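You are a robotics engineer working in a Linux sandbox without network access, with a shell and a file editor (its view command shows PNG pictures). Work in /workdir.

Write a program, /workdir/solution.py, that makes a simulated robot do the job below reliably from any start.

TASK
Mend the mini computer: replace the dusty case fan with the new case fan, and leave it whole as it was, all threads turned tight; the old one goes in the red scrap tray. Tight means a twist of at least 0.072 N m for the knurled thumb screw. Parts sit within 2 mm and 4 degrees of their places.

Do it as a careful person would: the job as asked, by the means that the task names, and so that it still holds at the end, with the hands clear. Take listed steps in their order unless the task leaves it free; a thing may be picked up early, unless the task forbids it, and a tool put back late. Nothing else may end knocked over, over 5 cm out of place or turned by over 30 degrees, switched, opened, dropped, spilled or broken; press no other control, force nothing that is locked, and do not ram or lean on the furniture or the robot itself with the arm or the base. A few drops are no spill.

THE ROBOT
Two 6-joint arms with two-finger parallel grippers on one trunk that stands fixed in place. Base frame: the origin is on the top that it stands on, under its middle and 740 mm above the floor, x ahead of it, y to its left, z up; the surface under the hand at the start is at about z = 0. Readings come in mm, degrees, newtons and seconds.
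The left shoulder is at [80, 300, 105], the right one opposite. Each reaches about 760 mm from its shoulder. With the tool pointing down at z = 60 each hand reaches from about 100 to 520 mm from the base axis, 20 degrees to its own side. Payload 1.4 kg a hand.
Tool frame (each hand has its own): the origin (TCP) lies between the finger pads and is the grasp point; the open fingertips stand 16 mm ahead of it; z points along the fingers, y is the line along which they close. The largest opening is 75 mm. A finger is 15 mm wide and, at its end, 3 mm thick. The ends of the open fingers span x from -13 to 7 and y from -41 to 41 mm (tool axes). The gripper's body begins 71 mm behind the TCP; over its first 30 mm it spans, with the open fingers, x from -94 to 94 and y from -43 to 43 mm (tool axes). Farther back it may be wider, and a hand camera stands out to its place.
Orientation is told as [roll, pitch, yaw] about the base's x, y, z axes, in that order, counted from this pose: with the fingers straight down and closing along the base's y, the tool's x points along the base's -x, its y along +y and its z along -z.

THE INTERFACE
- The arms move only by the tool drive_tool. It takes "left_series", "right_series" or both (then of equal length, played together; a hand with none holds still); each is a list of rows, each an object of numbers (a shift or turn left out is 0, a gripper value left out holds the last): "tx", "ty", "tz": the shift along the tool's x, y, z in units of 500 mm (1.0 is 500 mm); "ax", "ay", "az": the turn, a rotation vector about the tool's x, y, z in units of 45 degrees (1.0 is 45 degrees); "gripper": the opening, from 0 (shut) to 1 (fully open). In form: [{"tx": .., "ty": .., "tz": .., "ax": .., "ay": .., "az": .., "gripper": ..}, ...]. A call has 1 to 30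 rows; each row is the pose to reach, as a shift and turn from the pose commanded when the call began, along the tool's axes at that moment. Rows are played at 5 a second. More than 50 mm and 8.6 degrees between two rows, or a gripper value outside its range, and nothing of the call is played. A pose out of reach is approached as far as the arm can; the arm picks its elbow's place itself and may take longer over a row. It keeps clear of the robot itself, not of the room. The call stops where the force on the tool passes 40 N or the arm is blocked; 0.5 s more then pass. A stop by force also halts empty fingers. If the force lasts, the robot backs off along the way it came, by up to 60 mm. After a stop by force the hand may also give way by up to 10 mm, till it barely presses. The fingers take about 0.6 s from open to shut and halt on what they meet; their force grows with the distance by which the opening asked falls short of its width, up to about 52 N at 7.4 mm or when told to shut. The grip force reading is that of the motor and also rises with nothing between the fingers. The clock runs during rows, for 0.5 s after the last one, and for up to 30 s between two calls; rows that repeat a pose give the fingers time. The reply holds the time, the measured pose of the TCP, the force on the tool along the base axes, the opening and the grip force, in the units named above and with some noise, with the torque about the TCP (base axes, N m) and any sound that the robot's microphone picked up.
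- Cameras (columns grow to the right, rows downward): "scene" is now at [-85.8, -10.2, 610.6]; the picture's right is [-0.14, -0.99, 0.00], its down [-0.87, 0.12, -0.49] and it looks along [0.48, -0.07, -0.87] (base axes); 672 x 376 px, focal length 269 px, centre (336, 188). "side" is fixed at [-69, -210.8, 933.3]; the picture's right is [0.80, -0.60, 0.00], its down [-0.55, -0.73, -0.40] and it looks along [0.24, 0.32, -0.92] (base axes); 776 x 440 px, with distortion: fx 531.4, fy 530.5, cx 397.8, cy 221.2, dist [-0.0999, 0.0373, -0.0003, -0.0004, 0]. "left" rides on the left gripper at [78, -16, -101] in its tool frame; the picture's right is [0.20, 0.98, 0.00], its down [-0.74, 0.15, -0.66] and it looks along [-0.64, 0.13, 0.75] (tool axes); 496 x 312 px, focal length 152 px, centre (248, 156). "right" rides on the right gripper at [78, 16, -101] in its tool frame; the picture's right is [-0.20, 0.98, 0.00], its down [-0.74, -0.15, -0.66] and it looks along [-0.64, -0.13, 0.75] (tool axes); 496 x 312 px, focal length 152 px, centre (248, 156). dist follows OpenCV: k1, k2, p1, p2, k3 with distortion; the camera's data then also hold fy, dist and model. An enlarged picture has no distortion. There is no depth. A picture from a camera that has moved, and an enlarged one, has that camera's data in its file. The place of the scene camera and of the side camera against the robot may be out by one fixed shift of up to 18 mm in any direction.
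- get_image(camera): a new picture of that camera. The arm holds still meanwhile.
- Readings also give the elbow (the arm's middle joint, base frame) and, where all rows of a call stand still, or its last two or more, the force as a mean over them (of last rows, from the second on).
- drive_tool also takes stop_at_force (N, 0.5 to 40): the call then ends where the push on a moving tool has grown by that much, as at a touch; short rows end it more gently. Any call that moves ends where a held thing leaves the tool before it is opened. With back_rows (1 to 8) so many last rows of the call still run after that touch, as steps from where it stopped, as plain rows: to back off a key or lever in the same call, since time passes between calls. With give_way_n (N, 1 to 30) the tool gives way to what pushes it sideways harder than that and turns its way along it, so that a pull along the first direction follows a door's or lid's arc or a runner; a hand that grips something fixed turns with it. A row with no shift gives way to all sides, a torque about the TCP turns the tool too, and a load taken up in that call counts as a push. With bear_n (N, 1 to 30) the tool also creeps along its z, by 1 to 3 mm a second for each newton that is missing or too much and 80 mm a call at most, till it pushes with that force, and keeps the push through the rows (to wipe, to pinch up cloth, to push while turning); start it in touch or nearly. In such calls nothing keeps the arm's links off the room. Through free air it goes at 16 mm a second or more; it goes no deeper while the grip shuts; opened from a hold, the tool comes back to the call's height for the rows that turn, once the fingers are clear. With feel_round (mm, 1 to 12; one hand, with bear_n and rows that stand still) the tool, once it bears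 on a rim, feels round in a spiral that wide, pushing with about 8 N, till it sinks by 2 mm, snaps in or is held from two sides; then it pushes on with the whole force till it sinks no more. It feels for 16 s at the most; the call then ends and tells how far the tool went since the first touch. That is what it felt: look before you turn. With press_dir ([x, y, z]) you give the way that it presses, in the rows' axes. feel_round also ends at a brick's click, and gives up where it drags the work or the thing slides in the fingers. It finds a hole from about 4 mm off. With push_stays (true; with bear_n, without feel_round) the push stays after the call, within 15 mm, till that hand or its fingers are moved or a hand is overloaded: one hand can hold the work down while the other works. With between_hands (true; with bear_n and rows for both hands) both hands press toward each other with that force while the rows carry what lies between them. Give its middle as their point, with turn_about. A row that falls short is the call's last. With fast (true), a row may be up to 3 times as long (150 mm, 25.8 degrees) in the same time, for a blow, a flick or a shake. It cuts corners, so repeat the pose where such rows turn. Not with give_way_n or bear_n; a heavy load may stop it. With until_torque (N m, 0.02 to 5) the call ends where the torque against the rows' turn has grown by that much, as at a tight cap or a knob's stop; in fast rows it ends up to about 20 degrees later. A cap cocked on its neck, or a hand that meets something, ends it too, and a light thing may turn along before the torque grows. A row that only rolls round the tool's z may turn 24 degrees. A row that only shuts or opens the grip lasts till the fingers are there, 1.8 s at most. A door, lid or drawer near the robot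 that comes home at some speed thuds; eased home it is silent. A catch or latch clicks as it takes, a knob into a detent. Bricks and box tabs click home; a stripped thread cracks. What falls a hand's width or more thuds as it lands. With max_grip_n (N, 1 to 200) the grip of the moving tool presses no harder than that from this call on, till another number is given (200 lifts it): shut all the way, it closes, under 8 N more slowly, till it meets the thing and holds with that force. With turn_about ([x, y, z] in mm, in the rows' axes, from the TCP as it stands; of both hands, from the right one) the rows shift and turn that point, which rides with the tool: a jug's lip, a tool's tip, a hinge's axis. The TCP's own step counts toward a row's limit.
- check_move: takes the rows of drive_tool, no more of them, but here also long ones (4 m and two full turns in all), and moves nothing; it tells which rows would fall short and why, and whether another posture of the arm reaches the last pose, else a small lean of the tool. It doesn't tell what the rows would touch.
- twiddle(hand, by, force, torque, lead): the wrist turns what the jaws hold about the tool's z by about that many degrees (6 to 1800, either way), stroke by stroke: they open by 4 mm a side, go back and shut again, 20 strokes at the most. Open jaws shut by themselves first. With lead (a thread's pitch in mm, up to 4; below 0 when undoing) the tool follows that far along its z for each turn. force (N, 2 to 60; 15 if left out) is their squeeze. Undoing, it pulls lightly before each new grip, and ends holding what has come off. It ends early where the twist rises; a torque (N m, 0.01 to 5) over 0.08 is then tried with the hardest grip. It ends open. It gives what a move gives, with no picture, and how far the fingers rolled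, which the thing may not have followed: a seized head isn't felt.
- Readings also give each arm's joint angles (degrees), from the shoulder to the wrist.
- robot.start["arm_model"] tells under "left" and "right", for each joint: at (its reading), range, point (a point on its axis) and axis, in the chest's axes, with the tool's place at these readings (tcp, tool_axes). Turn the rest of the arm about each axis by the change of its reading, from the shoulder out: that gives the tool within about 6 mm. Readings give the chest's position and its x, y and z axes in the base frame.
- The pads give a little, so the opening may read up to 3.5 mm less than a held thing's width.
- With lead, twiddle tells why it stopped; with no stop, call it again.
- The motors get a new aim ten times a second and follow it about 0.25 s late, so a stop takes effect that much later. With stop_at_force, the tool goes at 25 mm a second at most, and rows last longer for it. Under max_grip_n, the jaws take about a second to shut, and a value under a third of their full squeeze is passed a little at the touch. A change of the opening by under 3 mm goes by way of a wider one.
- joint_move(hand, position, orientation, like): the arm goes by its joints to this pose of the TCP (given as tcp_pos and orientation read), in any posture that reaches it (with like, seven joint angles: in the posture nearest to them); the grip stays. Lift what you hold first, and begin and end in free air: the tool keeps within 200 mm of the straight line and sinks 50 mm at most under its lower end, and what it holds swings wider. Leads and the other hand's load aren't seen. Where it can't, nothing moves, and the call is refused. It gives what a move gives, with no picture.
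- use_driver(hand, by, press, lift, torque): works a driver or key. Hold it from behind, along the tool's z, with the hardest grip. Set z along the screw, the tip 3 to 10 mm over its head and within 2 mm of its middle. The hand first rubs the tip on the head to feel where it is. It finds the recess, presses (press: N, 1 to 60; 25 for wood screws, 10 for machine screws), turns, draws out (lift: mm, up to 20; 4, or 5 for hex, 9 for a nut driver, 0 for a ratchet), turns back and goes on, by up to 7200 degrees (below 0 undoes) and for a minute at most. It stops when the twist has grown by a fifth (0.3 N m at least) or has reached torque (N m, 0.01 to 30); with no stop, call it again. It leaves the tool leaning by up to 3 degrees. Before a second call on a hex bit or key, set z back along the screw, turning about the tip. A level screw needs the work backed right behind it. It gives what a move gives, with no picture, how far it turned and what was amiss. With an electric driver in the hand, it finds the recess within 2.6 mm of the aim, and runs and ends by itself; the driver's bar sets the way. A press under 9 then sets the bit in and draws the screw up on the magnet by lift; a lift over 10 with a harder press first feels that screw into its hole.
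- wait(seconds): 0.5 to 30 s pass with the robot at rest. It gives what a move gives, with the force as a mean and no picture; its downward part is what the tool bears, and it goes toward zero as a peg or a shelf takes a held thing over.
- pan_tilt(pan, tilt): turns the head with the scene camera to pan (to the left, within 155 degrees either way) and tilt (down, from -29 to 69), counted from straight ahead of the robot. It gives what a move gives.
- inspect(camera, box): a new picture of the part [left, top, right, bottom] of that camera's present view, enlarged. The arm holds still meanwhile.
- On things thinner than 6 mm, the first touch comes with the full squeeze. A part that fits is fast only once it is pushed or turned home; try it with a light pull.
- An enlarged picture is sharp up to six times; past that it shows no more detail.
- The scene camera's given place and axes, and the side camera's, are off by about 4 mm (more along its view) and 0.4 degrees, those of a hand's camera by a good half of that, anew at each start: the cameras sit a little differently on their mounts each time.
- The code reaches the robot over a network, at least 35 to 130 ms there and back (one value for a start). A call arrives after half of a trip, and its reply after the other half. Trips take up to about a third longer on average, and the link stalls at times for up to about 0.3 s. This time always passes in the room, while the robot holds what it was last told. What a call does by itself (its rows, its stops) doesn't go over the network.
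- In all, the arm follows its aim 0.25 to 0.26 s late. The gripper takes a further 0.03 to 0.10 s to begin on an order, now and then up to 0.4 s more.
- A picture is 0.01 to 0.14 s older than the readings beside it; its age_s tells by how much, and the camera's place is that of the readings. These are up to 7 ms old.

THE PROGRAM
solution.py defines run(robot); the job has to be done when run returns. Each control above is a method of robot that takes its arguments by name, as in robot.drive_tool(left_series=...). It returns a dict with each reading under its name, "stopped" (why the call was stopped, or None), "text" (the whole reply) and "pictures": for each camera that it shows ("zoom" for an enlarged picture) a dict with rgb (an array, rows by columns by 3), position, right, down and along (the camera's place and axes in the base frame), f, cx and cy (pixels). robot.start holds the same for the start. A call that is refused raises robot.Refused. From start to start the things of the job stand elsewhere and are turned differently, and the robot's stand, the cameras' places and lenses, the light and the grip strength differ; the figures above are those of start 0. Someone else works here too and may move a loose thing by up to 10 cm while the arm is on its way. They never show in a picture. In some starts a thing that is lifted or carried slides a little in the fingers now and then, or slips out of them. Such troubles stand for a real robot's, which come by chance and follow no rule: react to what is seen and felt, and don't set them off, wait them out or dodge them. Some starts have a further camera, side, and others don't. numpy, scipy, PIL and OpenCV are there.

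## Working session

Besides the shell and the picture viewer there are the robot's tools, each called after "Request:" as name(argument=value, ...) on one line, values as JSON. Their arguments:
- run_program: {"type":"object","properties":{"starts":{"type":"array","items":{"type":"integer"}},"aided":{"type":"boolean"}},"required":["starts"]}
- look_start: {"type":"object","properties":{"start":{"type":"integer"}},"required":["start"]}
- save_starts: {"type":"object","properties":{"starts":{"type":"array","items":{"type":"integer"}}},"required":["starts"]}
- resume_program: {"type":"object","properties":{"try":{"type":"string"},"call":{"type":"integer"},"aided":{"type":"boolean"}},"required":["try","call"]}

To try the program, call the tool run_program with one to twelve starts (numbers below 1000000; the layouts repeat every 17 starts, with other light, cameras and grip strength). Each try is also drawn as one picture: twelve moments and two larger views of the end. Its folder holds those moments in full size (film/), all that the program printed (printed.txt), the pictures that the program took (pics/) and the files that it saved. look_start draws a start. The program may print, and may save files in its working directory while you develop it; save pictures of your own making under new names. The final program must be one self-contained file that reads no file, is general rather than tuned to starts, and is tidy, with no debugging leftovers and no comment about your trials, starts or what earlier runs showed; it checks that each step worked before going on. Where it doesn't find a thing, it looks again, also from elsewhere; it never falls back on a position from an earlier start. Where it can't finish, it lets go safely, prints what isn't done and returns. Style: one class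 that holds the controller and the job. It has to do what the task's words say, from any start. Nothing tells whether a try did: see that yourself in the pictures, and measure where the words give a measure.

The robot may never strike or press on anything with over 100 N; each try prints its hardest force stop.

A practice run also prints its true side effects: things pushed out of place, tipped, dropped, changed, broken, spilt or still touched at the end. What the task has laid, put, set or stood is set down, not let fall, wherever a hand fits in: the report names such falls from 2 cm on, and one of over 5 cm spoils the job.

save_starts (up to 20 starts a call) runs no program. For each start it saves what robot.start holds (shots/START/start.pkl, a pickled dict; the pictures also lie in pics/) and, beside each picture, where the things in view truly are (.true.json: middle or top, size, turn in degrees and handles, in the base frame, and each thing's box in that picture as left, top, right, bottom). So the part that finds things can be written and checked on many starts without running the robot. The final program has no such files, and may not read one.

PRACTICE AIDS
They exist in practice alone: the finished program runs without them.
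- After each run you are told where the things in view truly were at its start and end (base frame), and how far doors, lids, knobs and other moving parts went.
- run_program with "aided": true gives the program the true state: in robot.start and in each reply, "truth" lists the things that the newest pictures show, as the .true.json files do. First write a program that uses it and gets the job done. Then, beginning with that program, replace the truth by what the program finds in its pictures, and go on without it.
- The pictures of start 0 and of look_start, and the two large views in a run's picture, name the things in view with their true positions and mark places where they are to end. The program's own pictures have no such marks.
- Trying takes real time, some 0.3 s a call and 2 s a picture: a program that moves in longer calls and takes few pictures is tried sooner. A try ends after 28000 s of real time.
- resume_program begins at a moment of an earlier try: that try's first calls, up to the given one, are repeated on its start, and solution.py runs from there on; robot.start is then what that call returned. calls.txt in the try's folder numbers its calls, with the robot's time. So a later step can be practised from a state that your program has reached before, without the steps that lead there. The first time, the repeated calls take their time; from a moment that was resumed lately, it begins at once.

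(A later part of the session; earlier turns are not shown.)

```bash
cd /workdir && cat src/e_job.py
```

```text
# ---------------------------------------------------------------- the job

FAIR, LIKELY, SURE = 0.6, 0.7, 0.8    # shares of a model's edges found in the picture
CELL = 4.0                     # size of a square of the table's map
TABLE = np.dstack([*np.mgrid[-120:600:CELL, -680:680:CELL], np.zeros((180, 340))])
LEVEL = [frame((0, 0, z)) for z in (0, 26, 52)]    # the ways in which a thing may lie
ASLANT = [frame((0, 0, 35), axes=rotation(turn)) for turn in ((28, 0, 0), (-28, 0, 0), (0, 28, 0), (0, -28, 0))]
SLOTS = {"left": slice(0, 6), "right": slice(6, 12), "scene": slice(12, 18), "case": slice(18, 21)}


def lookup(heights, points):
    i, j = np.rint((points[:, :2] - TABLE[0, 0, :2]) / CELL).astype(int).T
    return heights[np.clip(i, 0, TABLE.shape[0] - 1), np.clip(j, 0, TABLE.shape[1] - 1)]


def under(item, margin, pose=None):
    """The squares of the map that a thing covers."""
    local = apply(inv(levelled(item.pose if pose is None else pose, 0)), TABLE)
    return (abs(local) < item.size / 2 + margin)[..., :2].all(axis=2)


class FanSwap:
    """Steers the arms by sight and does the job. A step that fails raises RuntimeError."""

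    def __init__(self, robot):
        self.robot = robot
        self.now = dict(robot.start)
        self.arms = {side: make_arm(robot.start, side) for side in ("left", "right")}
        self.lenses = {name: make_view(robot.start["pictures"][name]) for name in ("left", "right", "scene")}
        self.case, self.lid, self.screw, self.tray = make_case(), make_lid(), make_screw(), make_tray()
        self.bridge, self.duct, self.old_fan, self.new_fan = make_bridge(), make_duct(), make_old_fan(), make_new_fan()
        self.top = self.lid        # what shows where the computer is: its lid or its open case
        self.heights = self.tops = TABLE[..., 2]    # maps of the table, with the case hollow and with it full
        self.tried = []            # the holds tried in this step
        # A Kalman filter over the arms' joint errors, the scene camera's error and the case's x, y and yaw.
        self.state = np.zeros(21)
        self.doubt = np.diag(np.square([1.8, 1.5, 1.5, 2, 2.5, 2.5] * 2 + [10, 10, 10, 0.4, 0.4, 0.4, 999, 999, 999.0]))

    # ------------------------------------------------------------ moving

    def tool(self, arm):
        """Where the hand truly is, as far as known."""
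        return chain(arm, arm.links + self.state[SLOTS[arm.side]])[0]

    def opening(self, arm):
        return self.now[arm.side + "_opening"]

    def push(self, arm):
        return self.now[arm.side + "_force"][2]

    def aims_for(self, arm, poses):
        """The commands for these true poses, each joint led by its friction and play; the last joints and lead."""
        errors, slack = self.state[SLOTS[arm.side]], FRICTION + PLAY
        joints, lead, aims = arm.links, arm.lead, []
        for pose in poses:
            wanted = solve(arm, pose, joints + errors, arm.limits[BEND, 1] - 4.5 + errors[BEND]) - errors
            joints, lead = wanted, np.clip(lead + 4 * (wanted - joints), -slack, slack)
            aims.append(chain(arm, joints + lead)[0])
        return aims, joints, lead

    def play(self, arm, rows, **options):
        self.now.update(self.robot.drive_tool(**{arm.side + "_series": rows}, **options))
        motors = solve(arm, read_pose(self.now, arm.side), read_joints(self.now, arm.side))
        arm.links = np.clip(arm.links, motors - PLAY, motors + PLAY)

    def drive(self, arm, poses, settle=4, **options):
        """Take the hand through the poses; tells why it was stopped, if it was."""
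        aims, arm.due, arm.lead = self.aims_for(arm, poses)
        aims = filled([arm.aim] + aims, 48, 8.4) + aims[-1:] * settle
        for first in range(0, len(aims), 30):
            self.play(arm, rows_for(arm.aim, aims[first:first + 30]), **options)
            arm.aim = aims[first:first + 30][-1]
            if self.now["stopped"] or "out of reach" in self.now["text"]:
                arm.aim, arm.lead = read_pose(self.now, arm.side), np.zeros(6)
                return self.now["stopped"] or "out of reach"
        return None

    def fly(self, arm, poses, heed=0.4, **options):
        """Move through free air, and back if the way is barred. Part of what the hand misses is heeded from now on."""
        way = [self.tool(arm)] + poses
        stopped = self.drive(arm, poses, **options)
        if stopped:
            reached = np.argmin([norm(gap(self.tool(arm), pose)) for pose in poses])
            self.drive(arm, way[reached::-1])
            raise RuntimeError(f"the {arm.side} arm's way is barred: {stopped}")
        miss = gap(chain(arm, arm.due)[0], chain(arm, arm.links)[0])
        arm.aim = moved(arm.aim, miss if norm(miss) > 6 else miss * heed)
        if norm(miss) > 20:
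            raise RuntimeError(f"the {arm.side} arm fell short")

    def glide(self, arm, goal, **options):
        self.fly(arm, straight(self.tool(arm), goal, 12), **options)

    def feel(self, arm, goal):
        """Move up or down in short, slow stages; tells whether something held the hand back."""
        poses = straight(self.tool(arm), goal, 2)
        for first in range(0, len(poses), 3):
            stage, lag = poses[first:first + 3], 3.2 if first else 5
            stopped = self.drive(arm, stage, 1, stop_at_force=22)
            if stopped or abs(self.push(arm)) > 9 or self.tool(arm)[2, 3] > max(stage[-1][2, 3], goal[2, 3]) + lag:
                return True
        return False

    def nudge(self, arm, shift):
        """Shift the command a little, with each joint's lead left as it is: the steadiest way to creep on."""
        rows, arm.aim = rows_for(arm.aim, [frame(shift) @ arm.aim] * 2), frame(shift) @ arm.aim
        self.play(arm, rows)

    def way(self, arm, start, goal, item=None, in_hand=None):
        """The hand's way to the goal or to above it. A carried item keeps low, just clear of what is under it."""
        poses, points = across_table(arm, start, goal, 185 if item else 230), np.vstack(finger_hulls(60))
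        lowest, end = max(start[2, 3], goal[2, 3], HOVER), [at_height(goal, max(goal[2, 3], HOVER))]
        if item:
            points = np.vstack([points, apply(in_hand, footprint(item))])
            lowest, end = 40 + inv(in_hand)[2, 3], []
        levels = np.array([(lookup(self.tops, apply(pose, points)) + 12 - apply(pose, points)[:, 2]).max()
                           for pose in poses])
        rows_apart = abs(np.arange(len(poses))[:, None] - np.arange(len(poses)))
        levels = (levels - 12 * np.maximum(rows_apart - 2, 0)).max(axis=1)
        return [at_height(pose, max(level, lowest)) for pose, level in zip(poses, levels)] + end

    def travel(self, arm, goal):
        way = self.way(arm, self.tool(arm), goal, arm.held, arm.in_hand)
        self.fly(arm, filled([self.tool(arm), way[0]] + way, 24, 7.5))

    def can_move(self, arm, poses):
        """Ask the robot about the commands for these poses, and about the last pose itself, where the hand will be."""
        aims, joints, _ = self.aims_for(arm, poses[::-1 - len(poses) // 29][::-1])
        if norm(gap(chain(arm, joints + self.state[SLOTS[arm.side]])[0], poses[-1])) > 2:
            return False
        rows = rows_for(arm.aim, aims + poses[-1:])
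        return "fall short" not in self.robot.check_move(**{arm.side + "_series": rows})["text"]

    def tightness(self, arm, poses):
        """The cost of getting to these poses and through them: none if the arm has room to spare on all sides."""
        poses = self.way(arm, self.tool(arm), poses[0])[::-2][::-1] + poses
        for spare, cost in ((18, 0), (9, 2), (0, 6)):
            shifts = (-spare, spare, 0), (-spare, -spare, 0), (spare, 0, 0)
            if all(self.can_move(arm, [frame(shift) @ pose for pose in poses]) for shift in shifts):
                return cost
        return np.inf

    def rest(self, arm):
        """Swing the arm out to its side, out of the scene camera's view of the table."""
        goal = around(arm, 330, 92 * arm.outward, ALOFT)
        if norm(gap(self.tool(arm), goal)) > 30:
            self.travel(arm, goal)

    def open_to(self, arm, opening):
        self.play(arm, [{"gripper": min(opening / 75, 1.0)}] * 2)

    def pinch(self, arm, item, force):
        self.play(arm, [{"gripper": 0.0}] * 2, max_grip_n=force)
        return self.grips(arm, item)

    def grips(self, arm, item):
        return abs(self.opening(arm) - item.width) < 3.5

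    # ------------------------------------------------------------ seeing

    def view(self, camera, points=None):
        """A new picture, enlarged about the points; `slopes` tell how the filter's errors move its `pivot`."""
        lens, arm, errors = self.lenses[camera], self.arms.get(camera), self.state[SLOTS[camera]]
        if arm:
            pivot, slopes = chain(arm, arm.links + errors)
            pose, hulls = pivot @ arm.mount, [apply(pivot, hull) for hull in finger_hulls(self.opening(arm), 1)]
        else:
            pose = pivot = moved(lens.pose, errors)
            slopes, hulls = np.eye(6), []
        size = np.array(lens.hidden.shape[::-1], float)
        low, high = np.zeros(2), size
        if points is not None:
            pixels = np.clip(project(SimpleNamespace(**{**vars(lens), "pose": pose}), points), 0, size)
            low, high = pixels.min(axis=0), pixels.max(axis=0)
        half = size / 2 * np.clip(((high - low) / size).max(), 1 / 6, 1)
        middle = np.clip((low + high) / 2, half, size - half)
        reply = self.robot.inspect(camera=camera, box=np.r_[middle - half, middle + half].tolist())
        view = behind(make_view(reply["pictures"]["zoom"], pose), hulls)
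        view.camera, view.pivot, view.slopes = camera, pivot[:3, 3], slopes
        return view

    def learn(self, view, fit):
        """Feed a sight of the computer to the filter, and correct the view and the fit by what it has learnt."""
        own, (x, y, yaw) = SLOTS[view.camera], self.state[SLOTS["case"]]
        miss = gap(fit.pose, frame((x, y, 0), yaw) @ self.top.seat)
        slopes = np.zeros((6, len(self.state)))
        slopes[:, own] = view.slopes
        slopes[:3] += np.radians(np.cross(slopes[3:].T, fit.pose[:3, 3] - view.pivot)).T
        slopes[[0, 1, 5], SLOTS["case"]] = -np.eye(3)
        noise = fit.doubt + np.diag(np.square([0.6, 0.6, 0.6, 0.3, 0.3, 0.2])) * (1 + min(norm(miss) / 12, 2) ** 2)
        self.loosen(view.camera, 0.03 if view.camera in self.arms else 0)
        for slid in (0.05, 3, 100):
            doubt = self.doubt + np.diag([0] * 18 + [slid ** 2] * 3)
            spread = slopes @ doubt @ slopes.T + noise
            if miss @ np.linalg.solve(spread, miss) < 40:
                gain = doubt @ slopes.T @ inv(spread)
                self.state, self.doubt = self.state + gain @ miss, doubt - gain @ spread @ gain.T
                step = view.slopes @ (gain @ miss)[own]
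                view.pose, fit.pose = moved(view.pose, step, view.pivot), moved(fit.pose, step, view.pivot)
                return
        self.loosen(view.camera, 0.3)

    def loosen(self, slot, amount):
        """Tell the filter that these values may have changed by about so much."""
        self.doubt[SLOTS[slot], SLOTS[slot]] += amount ** 2 * np.eye(len(self.state[SLOTS[slot]]))

    def clear_sight(self, camera, item, pose, margin):
        """A view of a thing at this pose, with what stands in its way marked."""
        arm, view = self.arms.get(camera), self.view(camera, hull_of(item, pose, margin))
        if arm and arm.held and arm.held is not item:
            view = behind(view, [hull_of(arm.held, self.tool(arm) @ arm.in_hand)])
        for box in (self.case, self.tray):
            if box.pose is not None and item is not box and item is not self.lid:
                view = behind(view, walls_between(box, view.pose[:3, 3], pose[:3, 3]))
        return view

    def sight(self, camera, item, leeways):
        """Fit a thing near where it was last seen, with growing leeway; gives the view, or None if it isn't there."""
        guess = levelled(item.pose, item.pose[2, 3]) if item is self.top or item is self.tray else item.pose
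        sights = []
        for leeway in leeways:
            view = self.clear_sight(camera, item, guess, 6 + 6 * leeway)
            sights.append((find(view, item, guess, *leeway * np.array([6, 2, 2.5, 1.2])), view))
            if sights[-1][0].share > SURE:
                break
        fit, view = max(sights, key=lambda sight: sight[0].share)
        if fit.share < FAIR:
            return None
        if item is self.top:
            self.learn(view, fit)
            self.case.pose = fit.pose @ inv(item.seat)
        item.pose = fit.pose
        return view

    def look(self, camera, item, leeways=(1, 3)):
        view = self.sight(camera, item, leeways)
        if not view:
            raise RuntimeError(f"the {item.name} is not where it was")
        return view

    def outlooks(self):
        """Wide views of the table: the scene camera's first, then the hands' from several places."""
        yield self.view("scene")
        for arm in self.arms.values():
            for direction in (30, -20, -60):
                self.travel(arm, aloft(arm, direction))
                yield self.view(arm.side)
            self.rest(arm)

    def candidates(self, outlook, item):
        """Fits of a thing in one patch of the table after another, outward from where it was; each with its view."""
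        rivals = [other for other in (self.case, self.old_fan, self.new_fan)
                  if other is not item and other.size[0] == item.size[0]]
        middle = (250, 0) if item.pose is None else item.pose[:2, 3]
        fallen = item.pose is not None and bool(item.grips)
        for shift in sorted(np.mgrid[-200:201:200, -400:401:200].reshape(2, -1).T, key=norm):
            patch = frame((*(middle + shift), 0))
            if in_sight(outlook, project(outlook, apply(patch, corners_of(-60, 60, -60, 60, 0, 0)))).any():
                view = self.view(outlook.camera, hull_of(item, patch, 130))
                lies = LEVEL + ASLANT if fallen and not shift.any() else LEVEL
                rough = max((find(view, item, patch @ lie, 110, 180, 6, 6) for lie in lies), key=lambda fit: fit.share)
                view = self.clear_sight(outlook.camera, item, rough.pose, 25)
                fit, *others = [find(view, each, rough.pose, 20, 10, 12, 10) for each in [item] + rivals]
                possible = -25 < fit.pose[2, 3] < 85 and tilt_of(fit.pose) < (60 if fallen else 12)
                if possible and all(fit.share > other.share for other in others):
                    yield fit, view

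    def search(self, item):
        for outlook in self.outlooks():
            best = LIKELY
            for fit, view in self.candidates(outlook, item):
                if fit.share > best:
                    best, item.pose = fit.share, self.oriented(view, fit.pose) if item is self.lid else fit.pose
< truncated lines 274-528 >
...((*aside, 0))
            for tolerance in np.arange(0.5, 1.2, 0.07):
                self.see_both(arm)
                goal = self.over_seat(arm, item.entry + 3) @ shift
                if norm(gap(self.tool(arm), goal) * (1, 1, 0.2, 0.3, 0.3, 1)) < tolerance:
                    break
                self.glide(arm, goal)
            if self.push_home(arm, shift):
                return self.let_go(arm)
            self.feel(arm, self.over_seat(arm, item.entry + 3))
        raise RuntimeError(f"the {item.name} does not go into its seat")

    def hanging_screw(self, arm):
        """Where the thumb screw should be that rides in the held lid."""
        return self.tool(arm) @ arm.in_hand @ inv(self.lid.seat) @ raised(self.screw.seat, LOOSE)

    def offset(self, camera, item, pose, hulls=()):
        """How far beside this pose a camera sees a thing at the screw's corner; not a number if it doesn't see it."""
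        view = behind(self.view(camera, hull_of(self.screw, raised(self.case.pose @ self.screw.seat, 8), 25)), hulls)
        fit = find(view, item, pose, 8, 0, 0.01, 0.01)
        return gap(pose, fit.pose)[:3] * (1 if fit.share > 0.45 else np.nan)

    def steer_screw(self, arm, aside):
        """Lower the lid bit by bit with the screw over its hole; tells whether the screw went in or was pushed up."""
        hanging = self.offset(arm.side, self.screw, self.hanging_screw(arm))
        if not norm(hanging) < 4:
            raise RuntimeError("the thumb screw does not hang upright in the lid")
        sight = gap(self.tool(arm) @ arm.mount, raised(self.hanging_screw(arm), 24))
        slant = norm(sight[:2] / sight[2])
        for _ in range(30):
            reckoned = gap(self.case.pose @ self.screw.seat, self.hanging_screw(arm))[:3] - (0, 0, SAG)
            screw = raised(self.hanging_screw(arm), max(THREAD - reckoned[2], 0))
            x, y, z = reckoned + self.offset("scene", self.screw, raised(screw, -SAG)) - aside
            pushed = self.offset(arm.side, self.screw, screw) - hanging
            if not (norm(pushed) < 2.3 * slant and (z > self.screw.entry or np.hypot(x, y) < 2)):
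                return False
            if z < THREAD:
                self.case.pose[:2, 3] += (reckoned + hanging + pushed)[:2]    # the hole is where the screw stands now
                return True
            astray = 0 < z - self.screw.entry < 2.5 and np.hypot(x, y) > 0.7
            self.nudge(arm, (-0.5 * x, -0.5 * y, -0.2 if astray else -1.2))
        return False

    def close_lid(self, arm):
        """Put the lid on. The screw in it has to meet its hole within a millimetre, or it would topple out."""
        for _ in range(6):
            self.glide(arm, self.over_seat(arm, 55))
            self.see_held(arm)
            aside = self.offset("scene", self.case, self.case.pose, hulls=[hull_of(self.lid, self.lid.pose)])
            if np.isnan(aside).any():
                raise RuntimeError("the thumb screw's hole is not where it was")
            for height in (23, 17):
                self.glide(arm, self.over_seat(arm, height))
                self.see_held(arm)
                if tilt_of(self.lid.pose) > 1.5 + height / 7:
                    raise RuntimeError("the lid hangs aslant in the fingers")
            if self.steer_screw(arm, aside) and self.push_home(arm, frame()):
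                return self.let_go(arm)
            self.feel(arm, self.over_seat(arm, 12))
        raise RuntimeError("the lid does not go on")

    def back_off(self):
        """Set down on a free place what a hand still holds, and take the hands up."""
        for arm in self.arms.values():
            item = arm.held
            if item:
                item.pose = self.tool(arm) @ arm.in_hand
                arm.held = item if self.pinch(arm, item, 25) else None
            if arm.held:
                self.travel(arm, self.tool(arm))
                plan = self.plan(item, [(0, arm, inv(arm.in_hand))], self.free_places(item))
                if not plan:
                    raise RuntimeError(f"there is no free place for the {item.name}")
                self.travel(arm, plan.goal @ plan.grip)
                self.lower(arm, plan.goal)
            elif self.tool(arm)[2, 3] < HOVER - 4:
                self.open_to(arm, self.opening(arm) + 6)
                self.glide(arm, at_height(self.tool(arm), HOVER))

    # ------------------------------------------------------------ the steps

    def find_part(self, item):
        self.survey()
        self.sight("scene", self.tray, (1.5, 4))
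        if item.pose is None:
            item.pose = self.case.pose @ item.seat
        if item is not self.lid:
            self.locate(item)
        self.map_table(item)

    def fetch(self, item, plan):
        """Pick the item up and carry it to above its goal; gives the arm and the goal."""
        if not plan:
            raise RuntimeError(f"no hand can take the {item.name} to its place")
        self.pick(plan.arm, item, plan.grip)
        self.travel(plan.arm, plan.goal @ inv(plan.arm.in_hand))
        return plan.arm, plan.goal

    def set_aside(self, item):
        self.find_part(item)
        self.set_down(*self.fetch(item, self.plan(item, self.holds(item), self.free_places(item))))

    def in_tray(self, item):
        return norm(apply(inv(self.tray.pose), item.pose[:3, 3])) < 35 and tilt_of(item.pose) < 8

    def scrap(self, item):
        self.clear_view()
        self.locate(self.tray)
        self.find_part(item)
        arm, goal = self.fetch(item, self.plan(item, self.holds(item), alike(item, levelled(self.tray.pose, FLOOR))))
        self.look(arm.side, self.tray, (2, 5))
        self.set_down(arm, nearest(alike(item, self.tray.pose @ frame((0, 0, FLOOR))), goal))
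        if not self.in_tray(item):
            raise RuntimeError(f"the {item.name} is not in the tray")

    def nearer_places(self, item):
        """Free places from which the item has less far to go and to turn into its seat."""
        seat = self.seat_of(item)
        rest = abs(gap(item.pose, seat)).sum() - 40
        return [place for place in self.free_places(item) if abs(gap(place, seat)).sum() < rest]

    def fit_part(self, item, plan):
        arm = plan.arm
        if item is self.lid:    # once held, it will hide the case from the hand's camera
            self.travel(arm, plan.goal @ plan.grip)
            self.look(arm.side, self.case, (2, 5))
            self.fetch(item, plan)
            self.close_lid(arm)
        else:
            self.fetch(item, plan)
            self.insert(arm)
            self.look(arm.side, self.case)
        self.look(arm.side, item)

    def build_in(self, item):
        """Put the item in its seat; from an awkward spot it goes to a free place first, to be taken upright there."""
        for _ in range(4):
            self.find_part(item)
            if not self.seated(item):
                holds = list(self.holds(item))
                plain = [(cost, arm, grip) for cost, arm, grip in holds if tilt_of(grip) < 1]
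                plan = self.plan(item, plain, alike(item, self.case.pose @ item.seat))
                if plan and not self.covered():
                    self.fit_part(item, plan)
                else:
                    plan = self.plan(item, holds, self.nearer_places(item))
                    self.set_down(*self.fetch(item, plan or self.plan(item, holds, self.free_places(item))))
            if self.seated(item):
                self.top = self.lid if item is self.lid else self.case
                return
        raise RuntimeError(f"the {item.name} does not sit in its place")

    def screw_rise(self):
        """How far the thumb screw stands above its tight place, by the scene camera."""
        self.survey()
        view = self.look("scene", self.lid)
        seat = self.case.pose @ self.screw.seat
        fit = max((refine(view, seat, self.screw.looks[0], (0.01, 1, 9, 0.01, 0.01, 0.01), (6, 5, 5), raised(seat, z))
                   for z in range(0, 12, 2)), key=lambda fit: fit.hits)
        if fit.share < FAIR:
            raise RuntimeError("the thumb screw is not in its hole")
        return fit.pose[2, 3] - seat[2, 3]

    def over_screw(self, arm, rise, roll):
        """The hand's pose on the screw's head, rolled from the middle of the wrist's range."""
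        hand = raised(self.case.pose @ self.screw.seat @ self.screw.grips[0], rise)
        return moved(hand, np.r_[0, 0, 0, self.case.pose[:3, 2] * (bearing(arm, hand[:3, 3])[1] + roll - yaw_of(hand))])

    def grip_screw(self, arm, rise, roll, force):
        here = self.tool(arm)
        if norm(gap(here, self.over_screw(arm, rise, 0))[:3]) > 10:
            self.open_to(arm, 30)
            self.travel(arm, self.over_screw(arm, rise, roll))
            self.look(arm.side, self.lid)
            self.glide(arm, self.over_screw(arm, rise + 15, roll))
            if self.feel(arm, self.over_screw(arm, rise, roll)):
                raise RuntimeError("the fingers do not get round the thumb screw")
        else:
            start = wrapped(yaw_of(here) - bearing(arm, here[:3, 3])[1])
            rolls = np.linspace(start, roll, int(abs(roll - start) / 7.5) + 2)
            self.fly(arm, [self.over_screw(arm, rise, each) for each in rolls[1:]])
        self.loosen("case", 2)
        self.look(arm.side, self.lid)
        for tolerance in (1, 1, 1.2, 1.4, 1.6):
            if norm(gap(self.tool(arm), self.over_screw(arm, rise, roll))[:3] * (1, 1, 0.5)) > tolerance:
                self.fly(arm, [self.over_screw(arm, rise, roll)], heed=(0.4, 0.4, 0, 0.4, 0.4, 0.4))
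        if not self.pinch(arm, self.screw, force):
            raise RuntimeError("the fingers did not get the thumb screw")

    def turn_screw(self, arm, first, last, **options):
        """Take the screw from one rise to another by half turns; each also undoes the drag of those before it.

        The hand keeps low, for a screw at the top of its thread is easily lifted out of its hole.
        """
        sense, home = np.sign(last - first), self.over_screw(arm, 0, 0)
        for rise in np.arange(first, last, sense * PITCH / 2).clip(0, THREAD):
            self.grip_screw(arm, rise, -90 * sense, 30)
            sunk = frame((0, 0, min(gap(self.over_screw(arm, rise, 0), self.tool(arm))[2], 0)))
            shift = np.r_[np.clip(0.4 * gap(self.over_screw(arm, 0, 0), home)[:2], -3, 3), 0 if sense > 0 else -1.2]
            stroke = [frame(part * shift) @ sunk @ self.over_screw(arm, rise, (180 * part - 90) * sense)
                      for part in np.linspace(0, 1, 27)[1:]]
            stopped = self.drive(arm, stroke, 0, **options)
            self.open_to(arm, 27)
            if stopped:
                break

    def twist(self, arm, start):
        """Roll the hand on from this angle step by step; gives the mean twist that it meets toward the end."""
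        twists = []
        for roll in start - 6 * np.arange(1, 9):
            self.drive(arm, [self.over_screw(arm, 0, roll)], 0)
            twists.append(self.now[arm.side + "_wrist_torque"][2])
        return np.mean(twists[3:])

    def screw_arm(self):
        return min(self.arms.values(), key=lambda arm: abs(bearing(arm, self.over_screw(arm, 0, 0)[:3, 3])[0] - 280))

    def undo_screw(self):
        """Turn the screw out by its whole thread, and on till it has been seen twice at the top of it."""
        self.survey()
        rises = [0]
        for _ in range(4):
            self.turn_screw(self.screw_arm(), np.clip(rises[-1], 0, THREAD - 1), THREAD)
            rises.append(self.screw_rise())
            if min(rises[-2:]) > THREAD - 0.8:
                return
        raise RuntimeError("the thumb screw does not come up")

    def take_off_lid(self):
        if self.tried and self.top is self.lid:    # the screw may still hold it
            self.undo_screw()
        self.set_aside(self.lid)

    def tighten_screw(self):
        """Run the screw down, turn on till the fingers slip, and weigh that twist against the empty hand's."""
        rise = max(self.screw_rise(), 0)
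        arm = self.screw_arm()
        self.turn_screw(arm, rise, -1.5, until_torque=0.12)
        for force in (30, 40, 50):
            self.grip_screw(arm, 0, 48, force)
            twist = self.twist(arm, 48)
            self.open_to(arm, 27)
            twist -= self.twist(arm, 0)
            if twist > TIGHT:
                break
        else:
            raise RuntimeError("the thumb screw is not tight yet")
        if self.screw_rise() > 1.6:
            self.undo_screw()
            raise RuntimeError("the thumb screw jammed before it was down")
        print(f"The thumb screw bears {twist:.2f} N m.")

    def finish(self):
        self.survey()
        self.locate(self.tray)
        self.locate(self.old_fan)
        if not self.in_tray(self.old_fan):
            self.scrap(self.old_fan)
            self.clear_view()

    def persist(self, step, *items):
        """Try a step till it has worked, each time with empty hands; tells whether it did."""
        self.tried = []
        for _ in range(8):
            try:
                self.back_off()
                step(*items)
                return True
            except (RuntimeError, self.robot.Refused) as trouble:
                print(f"Trouble: {trouble}.")
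        return False

    def give_up(self):
        """Where no free place was to be had, put what is held on whatever lies under it."""
        for arm in self.arms.values():
            if arm.held:
                with suppress(RuntimeError, self.robot.Refused):
                    self.feel(arm, at_height(self.tool(arm), 10))
                    self.let_go(arm)

    def get_ready(self):
        for arm in self.arms.values():
            self.wake(arm)
        self.survey()
        self.locate(self.tray)
        self.locate(self.new_fan)
        for arm in self.arms.values():
            self.calibrate(arm)

    def steps(self):
        parts = self.new_fan, self.duct, self.bridge, self.lid
        return [("find the things", self.get_ready),
                ("undo the thumb screw", self.undo_screw),
                ("take off the lid", self.take_off_lid),
                *((f"take out the {item.name}", self.set_aside, item) for item in (self.bridge, self.duct)),
                ("put the dusty fan in the scrap tray", self.scrap, self.old_fan),
                *((f"fit the {item.name}", self.build_in, item) for item in parts),
                ("tighten the thumb screw", self.tighten_screw),
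                ("look the work over", self.finish)]

    def run(self):
        steps = self.steps()
        while steps and self.persist(*steps[0][1:]):
            steps.pop(0)
        if steps and not self.persist(self.clear_view):
            self.give_up()
        print("Not done: " + "; ".join(step[0] for step in steps) + "." if steps else "Done.")


def run(robot):
    FanSwap(robot).run()
```

```bash
cd /workdir && sed -n 272,532p src/e_job.py
```

```text
                if fit.share > best:
                    best, item.pose = fit.share, self.oriented(view, fit.pose) if item is self.lid else fit.pose
                if best > SURE:
                    break
            if best > LIKELY:
                return self.clear_view()
        raise RuntimeError(f"the {item.name} cannot be found")

    def locate(self, item):
        """Find a thing with the scene camera, wherever it has got to."""
        if item.pose is None or not self.sight("scene", item, (1.5, 4)):
            self.search(item)
            if item is self.top:
                self.state[SLOTS["case"]] = *item.pose[:2, 3], yaw_of(item.pose)
                self.loosen("case", 100)
                self.look("scene", item)

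    def oriented(self, view, lid_pose):
        """The lid's outline is square: the thumb screw tells which corner is which."""
        turned = [lid_pose @ frame(yaw=yaw) for yaw in (0, 90, 180, 270)]
        head = apply(inv(self.lid.seat) @ raised(self.screw.seat, 14), footprint(self.screw, 0))
        pixels = project(view, [apply(pose, head) for pose in turned]).astype(np.float32)
        return turned[cv2.remap(view.smooth, pixels, None, cv2.INTER_LINEAR).std(axis=(1, 2)).argmax()]

    def clear_view(self):
        for arm in self.arms.values():
            self.rest(arm)

    def covered(self):
        return norm(gap(self.case.pose, self.lid.pose)[:2]) < 140

    def survey(self):
        self.clear_view()
        self.locate(self.lid)
        if not self.covered():
            self.locate(self.case)

    def map_table(self, item=None):
        """How high things may stand on the table, the item left out: what shows against the bare mat is free."""
        view = self.view("scene")
        colours = np.log(view.smooth)
        pixels = project(view, TABLE[45:120:5, 60:-60:5])
        samples = np.array([colours[int(v), int(u)] for u, v in pixels[in_sight(view, pixels)]])
        colours -= samples[(norm(samples[:, None] - samples, axis=2) < 0.05).sum(axis=1).argmax()]
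        shade = colours.mean(axis=2)
        bare = (norm(colours - shade[..., None], axis=2) < 0.045) & (abs(shade) < 0.25)
        if item:
            computer = behind(view, [hull_of(self.case, self.case.pose)]).hidden
            bare |= behind(view, [hull_of(item, item.pose, 6)]).hidden > computer
        view.hidden = cv2.morphologyEx(np.uint8(~bare), cv2.MORPH_CLOSE, np.ones((3, 3)))
        covered = [~in_sight(view, project(view, TABLE + (0, 0, z))) for z in range(0, 140, 10)]
        heights = 10.0 * np.logical_and.accumulate(covered).sum(axis=0)
        beyond = TABLE[..., 0] - self.case.pose[0, 3] - 80
        backdrop = cv2.blur(np.float32((heights > 100) & (beyond > 0)), (15, 15)) > 0.6
        backdrop = (cv2.dilate(np.uint8(backdrop), np.ones((13, 13))) > 0) & (beyond > 0)
        heights[backdrop] = 1.6 * beyond[backdrop]    # the leaflet behind the computer leans back
        for part in (self.lid, self.bridge, self.duct, self.new_fan):
            if part.pose is not None and part.pose[2, 3] < 8:
                heights[under(part, 12) & (heights > 28)] = 28
        for middle, radius in [((0, 0), 62)] + [(arm.base[:2], 112) for arm in self.arms.values()]:
            distance = norm(TABLE[..., :2] - middle, axis=2)
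            heights[(42 < distance) & (distance < radius) & (heights > 18)] = 18    # the robot's foot plates
        for box, floor in ((self.tray, FLOOR), (self.case, 15)):
            rim = box.size[2]
            heights[under(box, 7) | under(box, 0.8 * rim) & (heights > rim)] = rim
            heights[under(box, -9)] = floor
        heights[under(self.duct, -8, self.case.pose @ self.duct.seat)] = 27    # the heat sink
        self.heights = heights
        self.tops = np.where(under(self.case, 0), self.case.size[2], heights)

    # ------------------------------------------------------------ getting ready

    def wake(self, arm):
        """Lift the hand clear, and find from its own fingers how its camera truly sits."""
        self.glide(arm, at_height(self.tool(arm), ALOFT))
        self.open_to(arm, 75)
        edges, spread, brightest = finger_edges(self.opening(arm)), (3, 3, 3, 0.01, 0.01, 0.01), 0
        for direction, roll in ((-20, 0), (-45, -40), (-45, -70), (0, 40), (40, 0), (70, 40)):
            self.travel(arm, aloft(arm, direction, roll))
            view = self.view(arm.side, apply(self.tool(arm), corners_of(-35, 12, -58, 58, -25, 20)))
            view.smooth = brightest = np.maximum(brightest, view.smooth)
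            view.pose, view.hidden = arm.mount, 0 * view.hidden
            fit = max((refine(view, frame(), edges, spread, (14, 10, 7, 5, 3, 2, 2), frame((x, y, 0)))
                       for x in (-3, 0, 3) for y in (-3, 0, 3)), key=lambda fit: fit.hits)
            if fit.share > SURE:
                break
        if fit.share < FAIR:
            raise RuntimeError(f"the {arm.side} camera does not show its fingers")
        arm.mount = inv(fit.pose) @ arm.mount
        self.rest(arm)

    def calibrate(self, arm):
        """Look at the computer from several sides, so that the filter learns the arm's errors."""
        reach, direction = bearing(arm, self.case.pose[:3, 3])
        reach, sights = min(reach - 20, 350), 0
        for back, z, roll in ((20, 130, 0), (0, 115, -75), (0, 115, 75), (80, 150, 0), (0, 115, 35), (0, 115, -35)):
            self.travel(arm, around(arm, reach - back, direction + roll / 15, z, roll))
            sights += bool(self.sight(arm.side, self.top, (2 if sights else 5, 7)))
            if sights == 4:
                break
        self.rest(arm)
        if sights < 3:
            raise RuntimeError(f"the {arm.side} camera does not show the computer")

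    # ------------------------------------------------------------ choosing grasps and places

    def crowding(self, item, hand):
        """How badly the open fingers, and far less the gripper above them, would meet other things."""
        depths = []
        for hull in finger_hulls(item.width + 12):
            points = apply(hand, np.linspace(hull[:4], hull[4:], 12).reshape(-1, 3))
            depths.append(np.clip(lookup(self.heights, points) - np.maximum(points[:, 2], 5), 0, 30).max())
        return 0.1 * depths[0] + 0.7 * max(depths[1:])

    def holds(self, item):
        """The better ways in which a hand can take the item, with their cost; those already tried cost more."""
        options = [(strain(arm, item.pose @ grip) + self.crowding(item, item.pose @ grip) + tilt_of(grip) / 3
                    + 3 * sum(arm is one and grip is other for one, other in self.tried), arm, grip)
                   for arm in self.arms.values() for grip in item.grips]
        most = 45
        for cost, arm, grip in sorted(options, key=lambda option: option[0]):
            if cost < most:
                cost += self.tightness(arm, [raised(item.pose @ grip, -3)])
            if cost < most:
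                most = min(most, cost + 8)
                yield cost, arm, grip

    def plan(self, item, holds, goals):
        """The arm, grip and goal with which the item is moved most easily and can be taken again upright, or None."""
        options = [(cost + strain(arm, upright(goal @ grip)) + abs(gap(item.pose, goal)).sum() / 300, arm, grip, goal)
                   for cost, arm, grip in holds for goal in goals]
        least, best, asked = 60, None, set()
        for cost, arm, grip, goal in sorted(options, key=lambda option: option[0]):
            hand, region = goal @ grip, (arm.side, id(grip), round(yaw_of(goal)), *goal[:2, 3] // 48)
            if cost < least:
                cost += max(self.crowding(item, hand), self.crowding(item, upright(hand)))
            if cost >= least or region in asked:
                continue
            way = self.way(arm, item.pose @ grip, hand, item, inv(grip))
            cost += max(0, *(pose[2, 3] - HOVER for pose in way)) / 20
            for poses in ([upright(hand)], way + [raised(hand, -6)]):
                if cost < least:
                    cost += self.tightness(arm, poses)
                    asked.add(region)
            if cost < least:
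                least, best = cost - 0.1, SimpleNamespace(arm=arm, grip=grip, goal=goal)
        return best

    def free_places(self, item):
        """Poses on the bare table before the robot, with room all round and more of it toward the new fan."""
        places, used = [], self.heights + under(self.new_fan, 25) * (item is not self.new_fan) + (TABLE[..., 0] < 30)
        for yaw in (0, 90):
            room = (abs(rotation((0, 0, yaw)) @ item.size)[:2] + 36) / CELL
            taken = cv2.dilate(used, np.ones(room.astype(int) | 1), borderValue=1)
            for point in TABLE[::4, ::4][taken[::4, ::4] == 0]:
                places += [frame(point, yaw), frame(point, yaw + 180)]
        return places

    # ------------------------------------------------------------ handling the parts

    def see_held(self, arm):
        """Measure how the thing lies in the fingers now; gives how far it has swung between them."""
        item, before = arm.held, arm.in_hand
        item.pose = self.tool(arm) @ before
        if not self.grips(arm, item):
            raise RuntimeError(f"the {item.name} has slipped out of the fingers")
        self.look(arm.side, item, (1, 3, 8))
        arm.in_hand = inv(self.tool(arm)) @ item.pose
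        return abs(gap(before, arm.in_hand)[4])

    def pick(self, arm, item, grip):
        """Line the hand up by sight, grip the thing and draw it gently off its pins."""
        self.tried.append((arm, grip))
        self.open_to(arm, item.width + 11)
        self.travel(arm, item.pose @ grip)
        self.look(arm.side, item, (2, 5))
        for _ in range(5):
            self.glide(arm, item.pose @ raised(grip, 14), stop_at_force=28)
            self.look(arm.side, item)
            if norm(gap(self.tool(arm), item.pose @ raised(grip, 14)) * (1, 1, 1, 0.5, 0.5, 1)) < 2:
                break
        self.feel(arm, item.pose @ grip)
        if norm(gap(self.tool(arm), item.pose @ grip)) > 4.5 or not self.pinch(arm, item, 25):
            raise RuntimeError(f"the fingers did not get the {item.name}")
        arm.held, arm.in_hand, taken_at = item, inv(self.tool(arm)) @ item.pose, self.tool(arm)
        self.loosen("case", 2)
        top, self.top = self.top, self.case
        if self.feel(arm, raised(taken_at, item.entry + 3.5)) or self.see_held(arm) > 3 and item is top:
            self.feel(arm, taken_at)
            self.let_go(arm)
            self.top = top
            raise RuntimeError(f"the {item.name} does not come up freely")

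    def let_go(self, arm):
        """Ease off, open and rise."""
        item, arm.held = arm.held, None
        for _ in range(4):
            self.drive(arm, [raised(self.tool(arm), 0.3 + np.clip(self.push(arm) - 8, 0, 12) / 6)])
            if self.push(arm) < 7:
                break
        item.pose = self.tool(arm) @ arm.in_hand
        self.open_to(arm, item.width + 9)
        self.loosen("case", 2)
        self.glide(arm, at_height(self.tool(arm), min(self.tool(arm)[2, 3] + 50, HOVER)))

    def lower(self, arm, goal):
        """Lower the held thing, level, till it rests on what is below, and let it go."""
        self.feel(arm, raised(goal, -12) @ inv(arm.in_hand))
        if (self.tool(arm) @ arm.in_hand)[2, 3] > goal[2, 3] + 9:
            for heights in (self.heights, self.tops):
                heights[under(arm.held, 30, goal)] += 30
            raise RuntimeError(f"something is in the way under the {arm.held.name}")
        self.let_go(arm)

    def set_down(self, arm, goal):
        item = arm.held
        self.glide(arm, raised(goal, 30) @ inv(arm.in_hand))
        self.see_held(arm)
        self.lower(arm, goal)
        self.look(arm.side, item)

    def seat_of(self, item):
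        return nearest(alike(item, self.case.pose @ item.seat), item.pose)

    def misfit(self, item):
        """How far the item's corners are beside its seat, and how far above or below it."""
        corners = footprint(item, 0)
        offsets = apply(inv(self.seat_of(item)) @ item.pose, corners) - corners
        return norm(offsets[:, :2], axis=1).max(), abs(offsets[:, 2]).max()

    def seated(self, item, high=3.2):
        aside, above = self.misfit(item)
        return aside < 2.5 and above < high

    def over_seat(self, arm, height):
        return raised(self.seat_of(arm.held), height) @ inv(arm.in_hand)

    def see_both(self, arm):
        """Measure the held thing and the case, which the lid would hide."""
        self.see_held(arm)
        if arm.held is not self.lid:
            self.look(arm.side, self.case)

    def push_home(self, arm, shift):
        """Lower the held thing the last way into its seat; tells whether it got there."""
        self.feel(arm, self.over_seat(arm, -3) @ shift)
        self.loosen("case", 1)
        self.see_both(arm)
        return self.seated(arm.held, 2 + arm.held.entry / 5)

    def insert(self, arm):
        """Line the held thing up just above its pins and lower it; where it catches, lift it and try a little aside."""
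        item = arm.held
        self.see_both(arm)
        self.glide(arm, self.over_seat(arm, item.entry + 8))
        for aside in ((0, 0), (0.8, 0), (-0.8, 0), (0, 0.7), (0, -0.7), (1.4, 0), (-1.4, 0)):
            shift = frame((*aside, 0))
            for tolerance in np.arange(0.5, 1.2, 0.07):
                self.see_both(arm)
                goal = self.over_seat(arm, item.entry + 3) @ shift
                if norm(gap(self.tool(arm), goal) * (1, 1, 0.2, 0.3, 0.3, 1)) < tolerance:
```

```bash
cd /workdir && cat src/a_geom.py src/b_models.py; cat build.py; cat L; cat ed.py
```

```text
"""Replace the case fan of the mini computer.

The thumb screw is undone and rides in its hole while the lid is set aside. The drive bridge and the
air duct follow, the dusty fan goes to the scrap tray, and everything is built up again over the new fan.
The arm's readings are only a first guess: every grasp and every fit is steered by matching edge models
of the things to the hand camera's pictures. Lengths are in mm, angles in degrees, poses are 4 x 4 matrices.
"""
from contextlib import suppress
from types import SimpleNamespace

import cv2
import numpy as np
from numpy.linalg import inv, norm


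# ---------------------------------------------------------------- poses

def rotation(vector):
    return cv2.Rodrigues(np.radians(np.asarray(vector, float)))[0]


def frame(position=(0, 0, 0), yaw=0.0, axes=None):
    pose = np.eye(4)
    pose[:3, :3] = rotation((0, 0, yaw)) if axes is None else axes
    pose[:3, 3] = position
    return pose


def squared(axes):
    """The rotation matrix nearest to rounded axes."""
    u, _, vt = np.linalg.svd(np.asarray(axes, float))
    return u @ vt


def apply(pose, points):
    return np.asarray(points, float) @ pose[:3, :3].T + pose[:3, 3]


def moved(pose, step, pivot=None):
    """The pose shifted by step[:3] and turned by the rotation vector step[3:] about the pivot (base axes)."""
    pivot = pose[:3, 3] if pivot is None else pivot
    turn = rotation(step[3:])
    return frame(pivot + step[:3] - turn @ pivot, axes=turn) @ pose


def gap(pose, goal):
    """The step that moved() needs to bring the pose to the goal."""
    turn = cv2.Rodrigues(goal[:3, :3] @ pose[:3, :3].T)[0].ravel()
    return np.r_[goal[:3, 3] - pose[:3, 3], np.degrees(turn)]


def raised(pose, height):
    return frame((0, 0, height)) @ pose


def at_height(pose, z):
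    return raised(pose, z - pose[2, 3])


def yaw_of(pose):
    """Heading of a thing, or of a hand, from its y axis."""
    return np.degrees(np.arctan2(-pose[0, 1], pose[1, 1]))


def tilt_of(pose):
    return np.degrees(np.arccos(min(1.0, abs(pose[2, 2]))))


def levelled(pose, z):
    return frame((pose[0, 3], pose[1, 3], z), yaw_of(pose))


def wrapped(angle, period=360.0):
    return (angle + period / 2) % period - period / 2


DOWN = frame(axes=np.diag([-1.0, 1.0, -1.0]))


def hand_pose(position, yaw):
    return frame(position, yaw) @ DOWN


def upright(hand):
    return hand_pose(hand[:3, 3], yaw_of(hand))


# ---------------------------------------------------------------- edge models
# An edge point is a row of 12 numbers: its place, the direction along the edge (seen from above, the
# face lies to the left), the colour weights that are higher on the face than beside it, and a direction
# from which the camera has to look for the edge to show (zeros: from anywhere).

def edge(start, end, tint, facing=(0, 0, 0), step=2.0):
    start, end = np.array(start, float), np.array(end, float)
    length = norm(end - start)
    count = max(2, int(length / step))
    places = start + np.outer((np.arange(count) + 0.5) / count, end - start)
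    return np.c_[places, np.tile(np.r_[(end - start) / length, np.divide(tint, norm(tint)), facing], (count, 1))]


def outline(x0, x1, y0, y1, z, tint, side=0, trim=1.5, step=2.0):
    """A level rectangle; side 1 keeps the edges on the camera's side only, side -1 the others."""
    corners = np.array([(x0, y0, z), (x1, y0, z), (x1, y1, z), (x0, y1, z)], float)
    edges = []
    for start, end in zip(corners, np.roll(corners, -1, axis=0)):
        along = (end - start) / norm(end - start)
        outward = np.array([along[1], -along[0], 0])
        edges.append(edge(start + trim * along, end - trim * along, tint, side * outward, step))
    return np.vstack(edges)


def slab(x0, x1, y0, y1, z0, z1, tint, step=2.0):
    """The silhouette of a flat box."""
    return np.vstack([outline(x0, x1, y0, y1, z1, tint, -1, step=step),
                      outline(x0, x1, y0, y1, z0, tint, 1, step=step)])


def circle(x, y, z, radius, tint, count):
    angles = (np.arange(count) + 0.5) * 2 * np.pi / count
    cos, sin = np.cos(angles), np.sin(angles)
    return np.c_[x + radius * cos, y + radius * sin, np.full(count, z), -sin, cos,
                 np.tile(np.r_[0, np.divide(tint, norm(tint)), 0, 0, 0], (count, 1))]


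def corners_of(x0, x1, y0, y1, z0, z1):
    return np.array([(x, y, z) for x in (x0, x1) for y in (y0, y1) for z in (z0, z1)], float)


# ---------------------------------------------------------------- the things
# Each thing has its origin in the middle of its underside. The case's x points away from its ports.

BRIGHT, DARK = (1, 1, 1), (-1, -1, -1)
SCREW_AT = (-59.0, -59.0)      # the thumb screw's axis in the case and in the lid
THREAD, PITCH = 4.1, 0.7       # how far it rises till it is free, and how far in one turn
LOOSE = 0.9                    # how much higher it sits in the lid when it only hangs there
SAG = 0.7                      # how much lower than reckoned the soft arm carries the lid
FLOOR = 4.0                    # the height of the tray's floor
TIGHT = 0.1                    # N m: the 0.072 that is asked, and a margin for the reading's noise


def thing(name, size, symmetry, looks, details=(), seat=None, entry=0, width=0, grip_z=0, grip_yaws=()):
    """`looks` are its edges against different grounds, `details` sharpen a fit that is nearly right.

    `seat` is its place in the case, and pins or a lip guide it over the last `entry` mm down to there.
    """
    leans = [moved(np.eye(4), np.array([0, 0, 0, 0, lean, 0]), np.array([0, 0, 13])) for lean in (0, -20, 20, -35, 35)]
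    grips = [hand_pose((0, 0, grip_z), yaw) @ lean for lean in leans for yaw in grip_yaws]
    return SimpleNamespace(name=name, size=np.array(size, float), symmetry=symmetry, details=list(details),
                           looks=[np.vstack(look) for look in looks], seat=seat and frame(seat), entry=entry,
                           width=width, grips=grips, pose=None)


def make_case():
    edges = [circle(*SCREW_AT, 58, 5.1, BRIGHT, 24)]
    for radius, tint in ((6.2, (1, 0, 1)), (3.85, (-1, 0, -1))):
        corners = circle(0, 0, 58, radius, tint, 12)
        corners[:, :2] += 68.8 * np.sign(corners[:, :2])
        edges += [corners, outline(*(68.8 + radius) * np.array([-1, 1, -1, 1]), 58, tint, trim=radius, step=3)]
    return thing("computer", (150, 150, 58), 360, [edges], [circle(*SCREW_AT, 58, 1.66, DARK, 12)], seat=(0, 0, 0))


def make_lid():
    black = (-0.3, -1, -0.3)
    far = outline(-75, 75, -75, 75, 8, black, -1, step=3)
    looks = [[far, outline(-75, 75, -75, 75, z, tint, 1, step=3)] for z, tint in ((6, black), (8, (1, -1, 1)))]
    vents = [circle(5.27 * (i - 3.5), 5.27 * (j - 3.5), 20.4, 1.6, DARK, 4) for i in range(8) for j in range(8)]
    return thing("lid", (150, 150, 8), 360, looks, vents,
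                 seat=(0, 0, 52), entry=8, width=48, grip_z=28, grip_yaws=(0, 90))


def make_screw():
    looks = [[circle(0, 0, 23.8, 8.2, BRIGHT, 48)], [circle(0, 0, 25, 7.4, BRIGHT, 48)]]
    return thing("thumb screw", (16.5, 16.5, 25), 0, looks,
                 seat=(*SCREW_AT, 50), entry=8, width=16, grip_z=32, grip_yaws=range(0, 360, 30))


def make_bridge():
    foot = outline(-11.5, 11.5, -40.7, 40.7, 3.6, (1, 1, -2), 1, step=3)
    plate = slab(-19.1, 19.1, -64.1, 64.1, 0.4, 3.4, (-1, -1, 2), step=3)
    past_fins = plate[(plate[:, 2] < 1) | (abs(plate[:, 1]) > 42)]    # seen from low down, the fins hide the far edge
    looks = [[foot, outline(-11.7, 11.7, -40, 40, 13, tint, -1, step=3), edges]
             for tint, edges in (((1, 1, -2), plate), (DARK, past_fins))]
    holes = [circle(0, y, 3.4, 2.3, (0.3, 0, -1), 10) for y in (-56, 56)]
    return thing("drive bridge", (38, 128, 13.5), 180, looks, holes,
                 seat=(-12, 0, 42.5), entry=8, width=24, grip_z=22.5, grip_yaws=(90, 270))


def make_duct():
    arrow = [(11.6, -4.8), (31.5, -4.8), (31.5, -12.6), (48.1, 0), (31.5, 12.6), (31.5, 4.8), (11.6, 4.8)]
    edges = [outline(-57.2, 57.2, -27, 27, 10, (1, 0, 0), step=3), circle(-30.2, 0, 10, 17.7, (-1, 0, 0), 40)]
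    edges += [edge((*a, 10), (*b, 10), (0, 0.5, 1), step=3) for a, b in zip(arrow, arrow[1:] + arrow[:1])]
    holes = [circle(-30.2 + d, -d, 10, 2.0, (-1, 0, 0), 10) for d in (-20, 20)]
    return thing("air duct", (115, 54, 10), 360, [edges], holes,
                 seat=(8.2, 12, 30), entry=8, width=54, grip_z=19.5, grip_yaws=(0, 180))


def make_fan(name, looks):
    holes = [circle(x, y, 10, 1.8, DARK, 8) for x in (-20, 20) for y in (-20, 20)]
    return thing(name, (50, 50, 10), 90, looks, holes,
                 seat=(-22, 12, 20), entry=18, width=50, grip_z=19.5, grip_yaws=(0, 90, 180, 270))


def make_old_fan():
    wheel = [circle(0, 0, 10, 23, DARK, 40), circle(0, 0, 9.2, 10.45, BRIGHT, 24)]
    return make_fan("dusty fan", [wheel + [outline(-25, 25, -25, 25, 10, (0, 1, 0.3))],
                                  wheel + [slab(-25, 25, -25, 25, 0, 10, (-1, -0.3, -0.7))]])


def make_new_fan():
    hub = [circle(0, 0, 9.9, 8, (-1, -0.3, 0.3), 32), circle(0, 0, 9.2, 10.45, BRIGHT, 24)]
    return make_fan("new fan", [hub + [slab(-25, 25, -25, 25, 0, 10, DARK)],
                                hub + [outline(-25, 25, -25, 25, 10, (1, -0.5, 1))]])


def make_tray():
    edges = [outline(-49, 49, -59, 59, z, (1, -0.6, 0), side, trim=9, step=3) for z, side in ((29.4, -1), (1, 1))]
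    return thing("scrap tray", (100, 120, 30), 180, [edges])


def finger_edges(opening):
    """The outline of the open fingers as the hand's camera sees it, in the tool frame."""
    inner = [(-29.3, 0, -15.8), (-17.9, 0, 0.64), (-5.46, 0, 14.2), (5.5, 0, 14.2)]
    tip = [(5.56, 1.2, 14.2), (5.56, 2.2, 14.2)]
    outer = [(5.23, 3.3, 11.7), (5.16, 7.71, -12.32), (5.34, 16.43, -33.8)]
    edges = []
    for side in (1, -1):
        for line, step in ((inner, 1.5), (tip, 0.25), (outer, 1.5)):
            line = ((np.array(line) + (0, opening / 2, 0)) * (1, side, 1))[::-side]
            edges += [edge(a, b, DARK, step=step) for a, b in zip(line, line[1:])]
    return np.vstack(edges)


def finger_hulls(opening, stretch=1.4):
    """Convex bodies that cover the gripper and its fingers, in the tool frame; unstretched, as its camera sees them."""
    sections = [(15, -6, 3.5), (-12, -27, 8), (-70, -67, 33)]
    hulls = [corners_of(-94, 30, -70, 70, -100, -71)]
    for side in (1, -1):
        rings = [[(x, side * (opening / 2 + y), z) for x in (back * stretch, 6) for y in (0, thick)]
                 for z, back, thick in sections]
        hulls += [np.array(a + b) for a, b in zip(rings, rings[1:])]
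    return hulls


def hull_of(item, pose, margin=0.0):
    x, y = item.size[:2] / 2 + margin
    return apply(pose, corners_of(-x, x, -y, y, 0, item.size[2]))


def walls_between(box, eye, point):
    """Those walls of an open box that stand between an eye and a point."""
    for yaw in (0, 90, 180, 270):
        side, (x, y, z) = box.pose @ frame(yaw=yaw), abs(rotation((0, 0, yaw)) @ box.size) * (0.5, 0.5, 1)
        if np.prod(apply(inv(side), [eye, point])[:, 0] - (x - 1)) < 0:
            yield apply(side, corners_of(x - 2.5, x, 3 - y, y - 3, 0, z))


def footprint(item, margin=6):
    x, y = item.size[:2] / 2 + margin
    return np.array([(a, b, 0) for a in np.linspace(-x, x, 13) for b in np.linspace(-y, y, 13)])


def alike(item, pose):
    """The poses that cannot be told from this one."""
    return [pose @ frame(yaw=yaw) for yaw in range(0, 360, item.symmetry or 30)]


def nearest(poses, other):
    return min(poses, key=lambda pose: norm(gap(pose, other)))


import sys,glob,base64,pickle,zlib
from types import SimpleNamespace
# build.py final | dev [last] | resume run step [last]
src=''.join(open(f).read() for f in sorted(glob.glob('/workdir/src/[a-z]_*.py'))); a=sys.argv[1:]
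if a[0]!='final':
    res=None; last=None
    if a[0]=='dev' and len(a)>1: last=int(a[1])
    if a[0]=='resume':
        b=open(f'/workdir/runs/{a[1]}/state{a[2]}.bin','rb').read(); res=(int(a[2]),base64.b64encode(b).decode()); print('call',pickle.loads(zlib.decompress(b))['calls'])
        if len(a)>3: last=int(a[3])
    src+=open('/workdir/dev/log.py').read()+f'RESUME={res!r}\nLAST={last!r}\n'
open('/workdir/solution.py','w').write(src); compile(src,'s','exec')
#!/bin/bash
# L run-glob [from to] : condensed log; V=1 keeps moves
d=/workdir/runs/$1; [ -d $d ] || d=$(ls -d /workdir/runs/$1* | tail -1)
awk -v a=${2:-0} -v b=${3:-99999} '($1+0>=a && $1+0<=b) || $1 !~ /^[0-9]+$/' $d/log.txt | if [ -z "$V" ]; then awk '$3!="." || /!!/'; else cat; fi | sed -E 's/ +/ /g; s/\[ /[/g; s/ \]/]/g; s/, /,/g' | cut -c1-${W:-210}
def sub(f,a,b,n=1):
    p=f'/workdir/{f}' if '/' in f else __import__('glob').glob(f'/workdir/src/{f}_*.py')[0]; s=open(p).read()
    assert s.count(a)==n,(s.count(a),a); open(p,'w').write(s.replace(a,b))
def fn(f,name,new):
    import re,glob
    p=glob.glob(f'/workdir/src/{f}_*.py')[0]; s=open(p).read()
    m=re.search(r'^( *)def '+name+r'\(.*\n(?:(?:\1 +.*)?\n)*',s,re.M); old=m.group(0); body=old.rstrip('\n')
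    open(p,'w').write(s[:m.start()]+((new.strip('\n')+old[len(body):]) if new else '')+s[m.end():])
```

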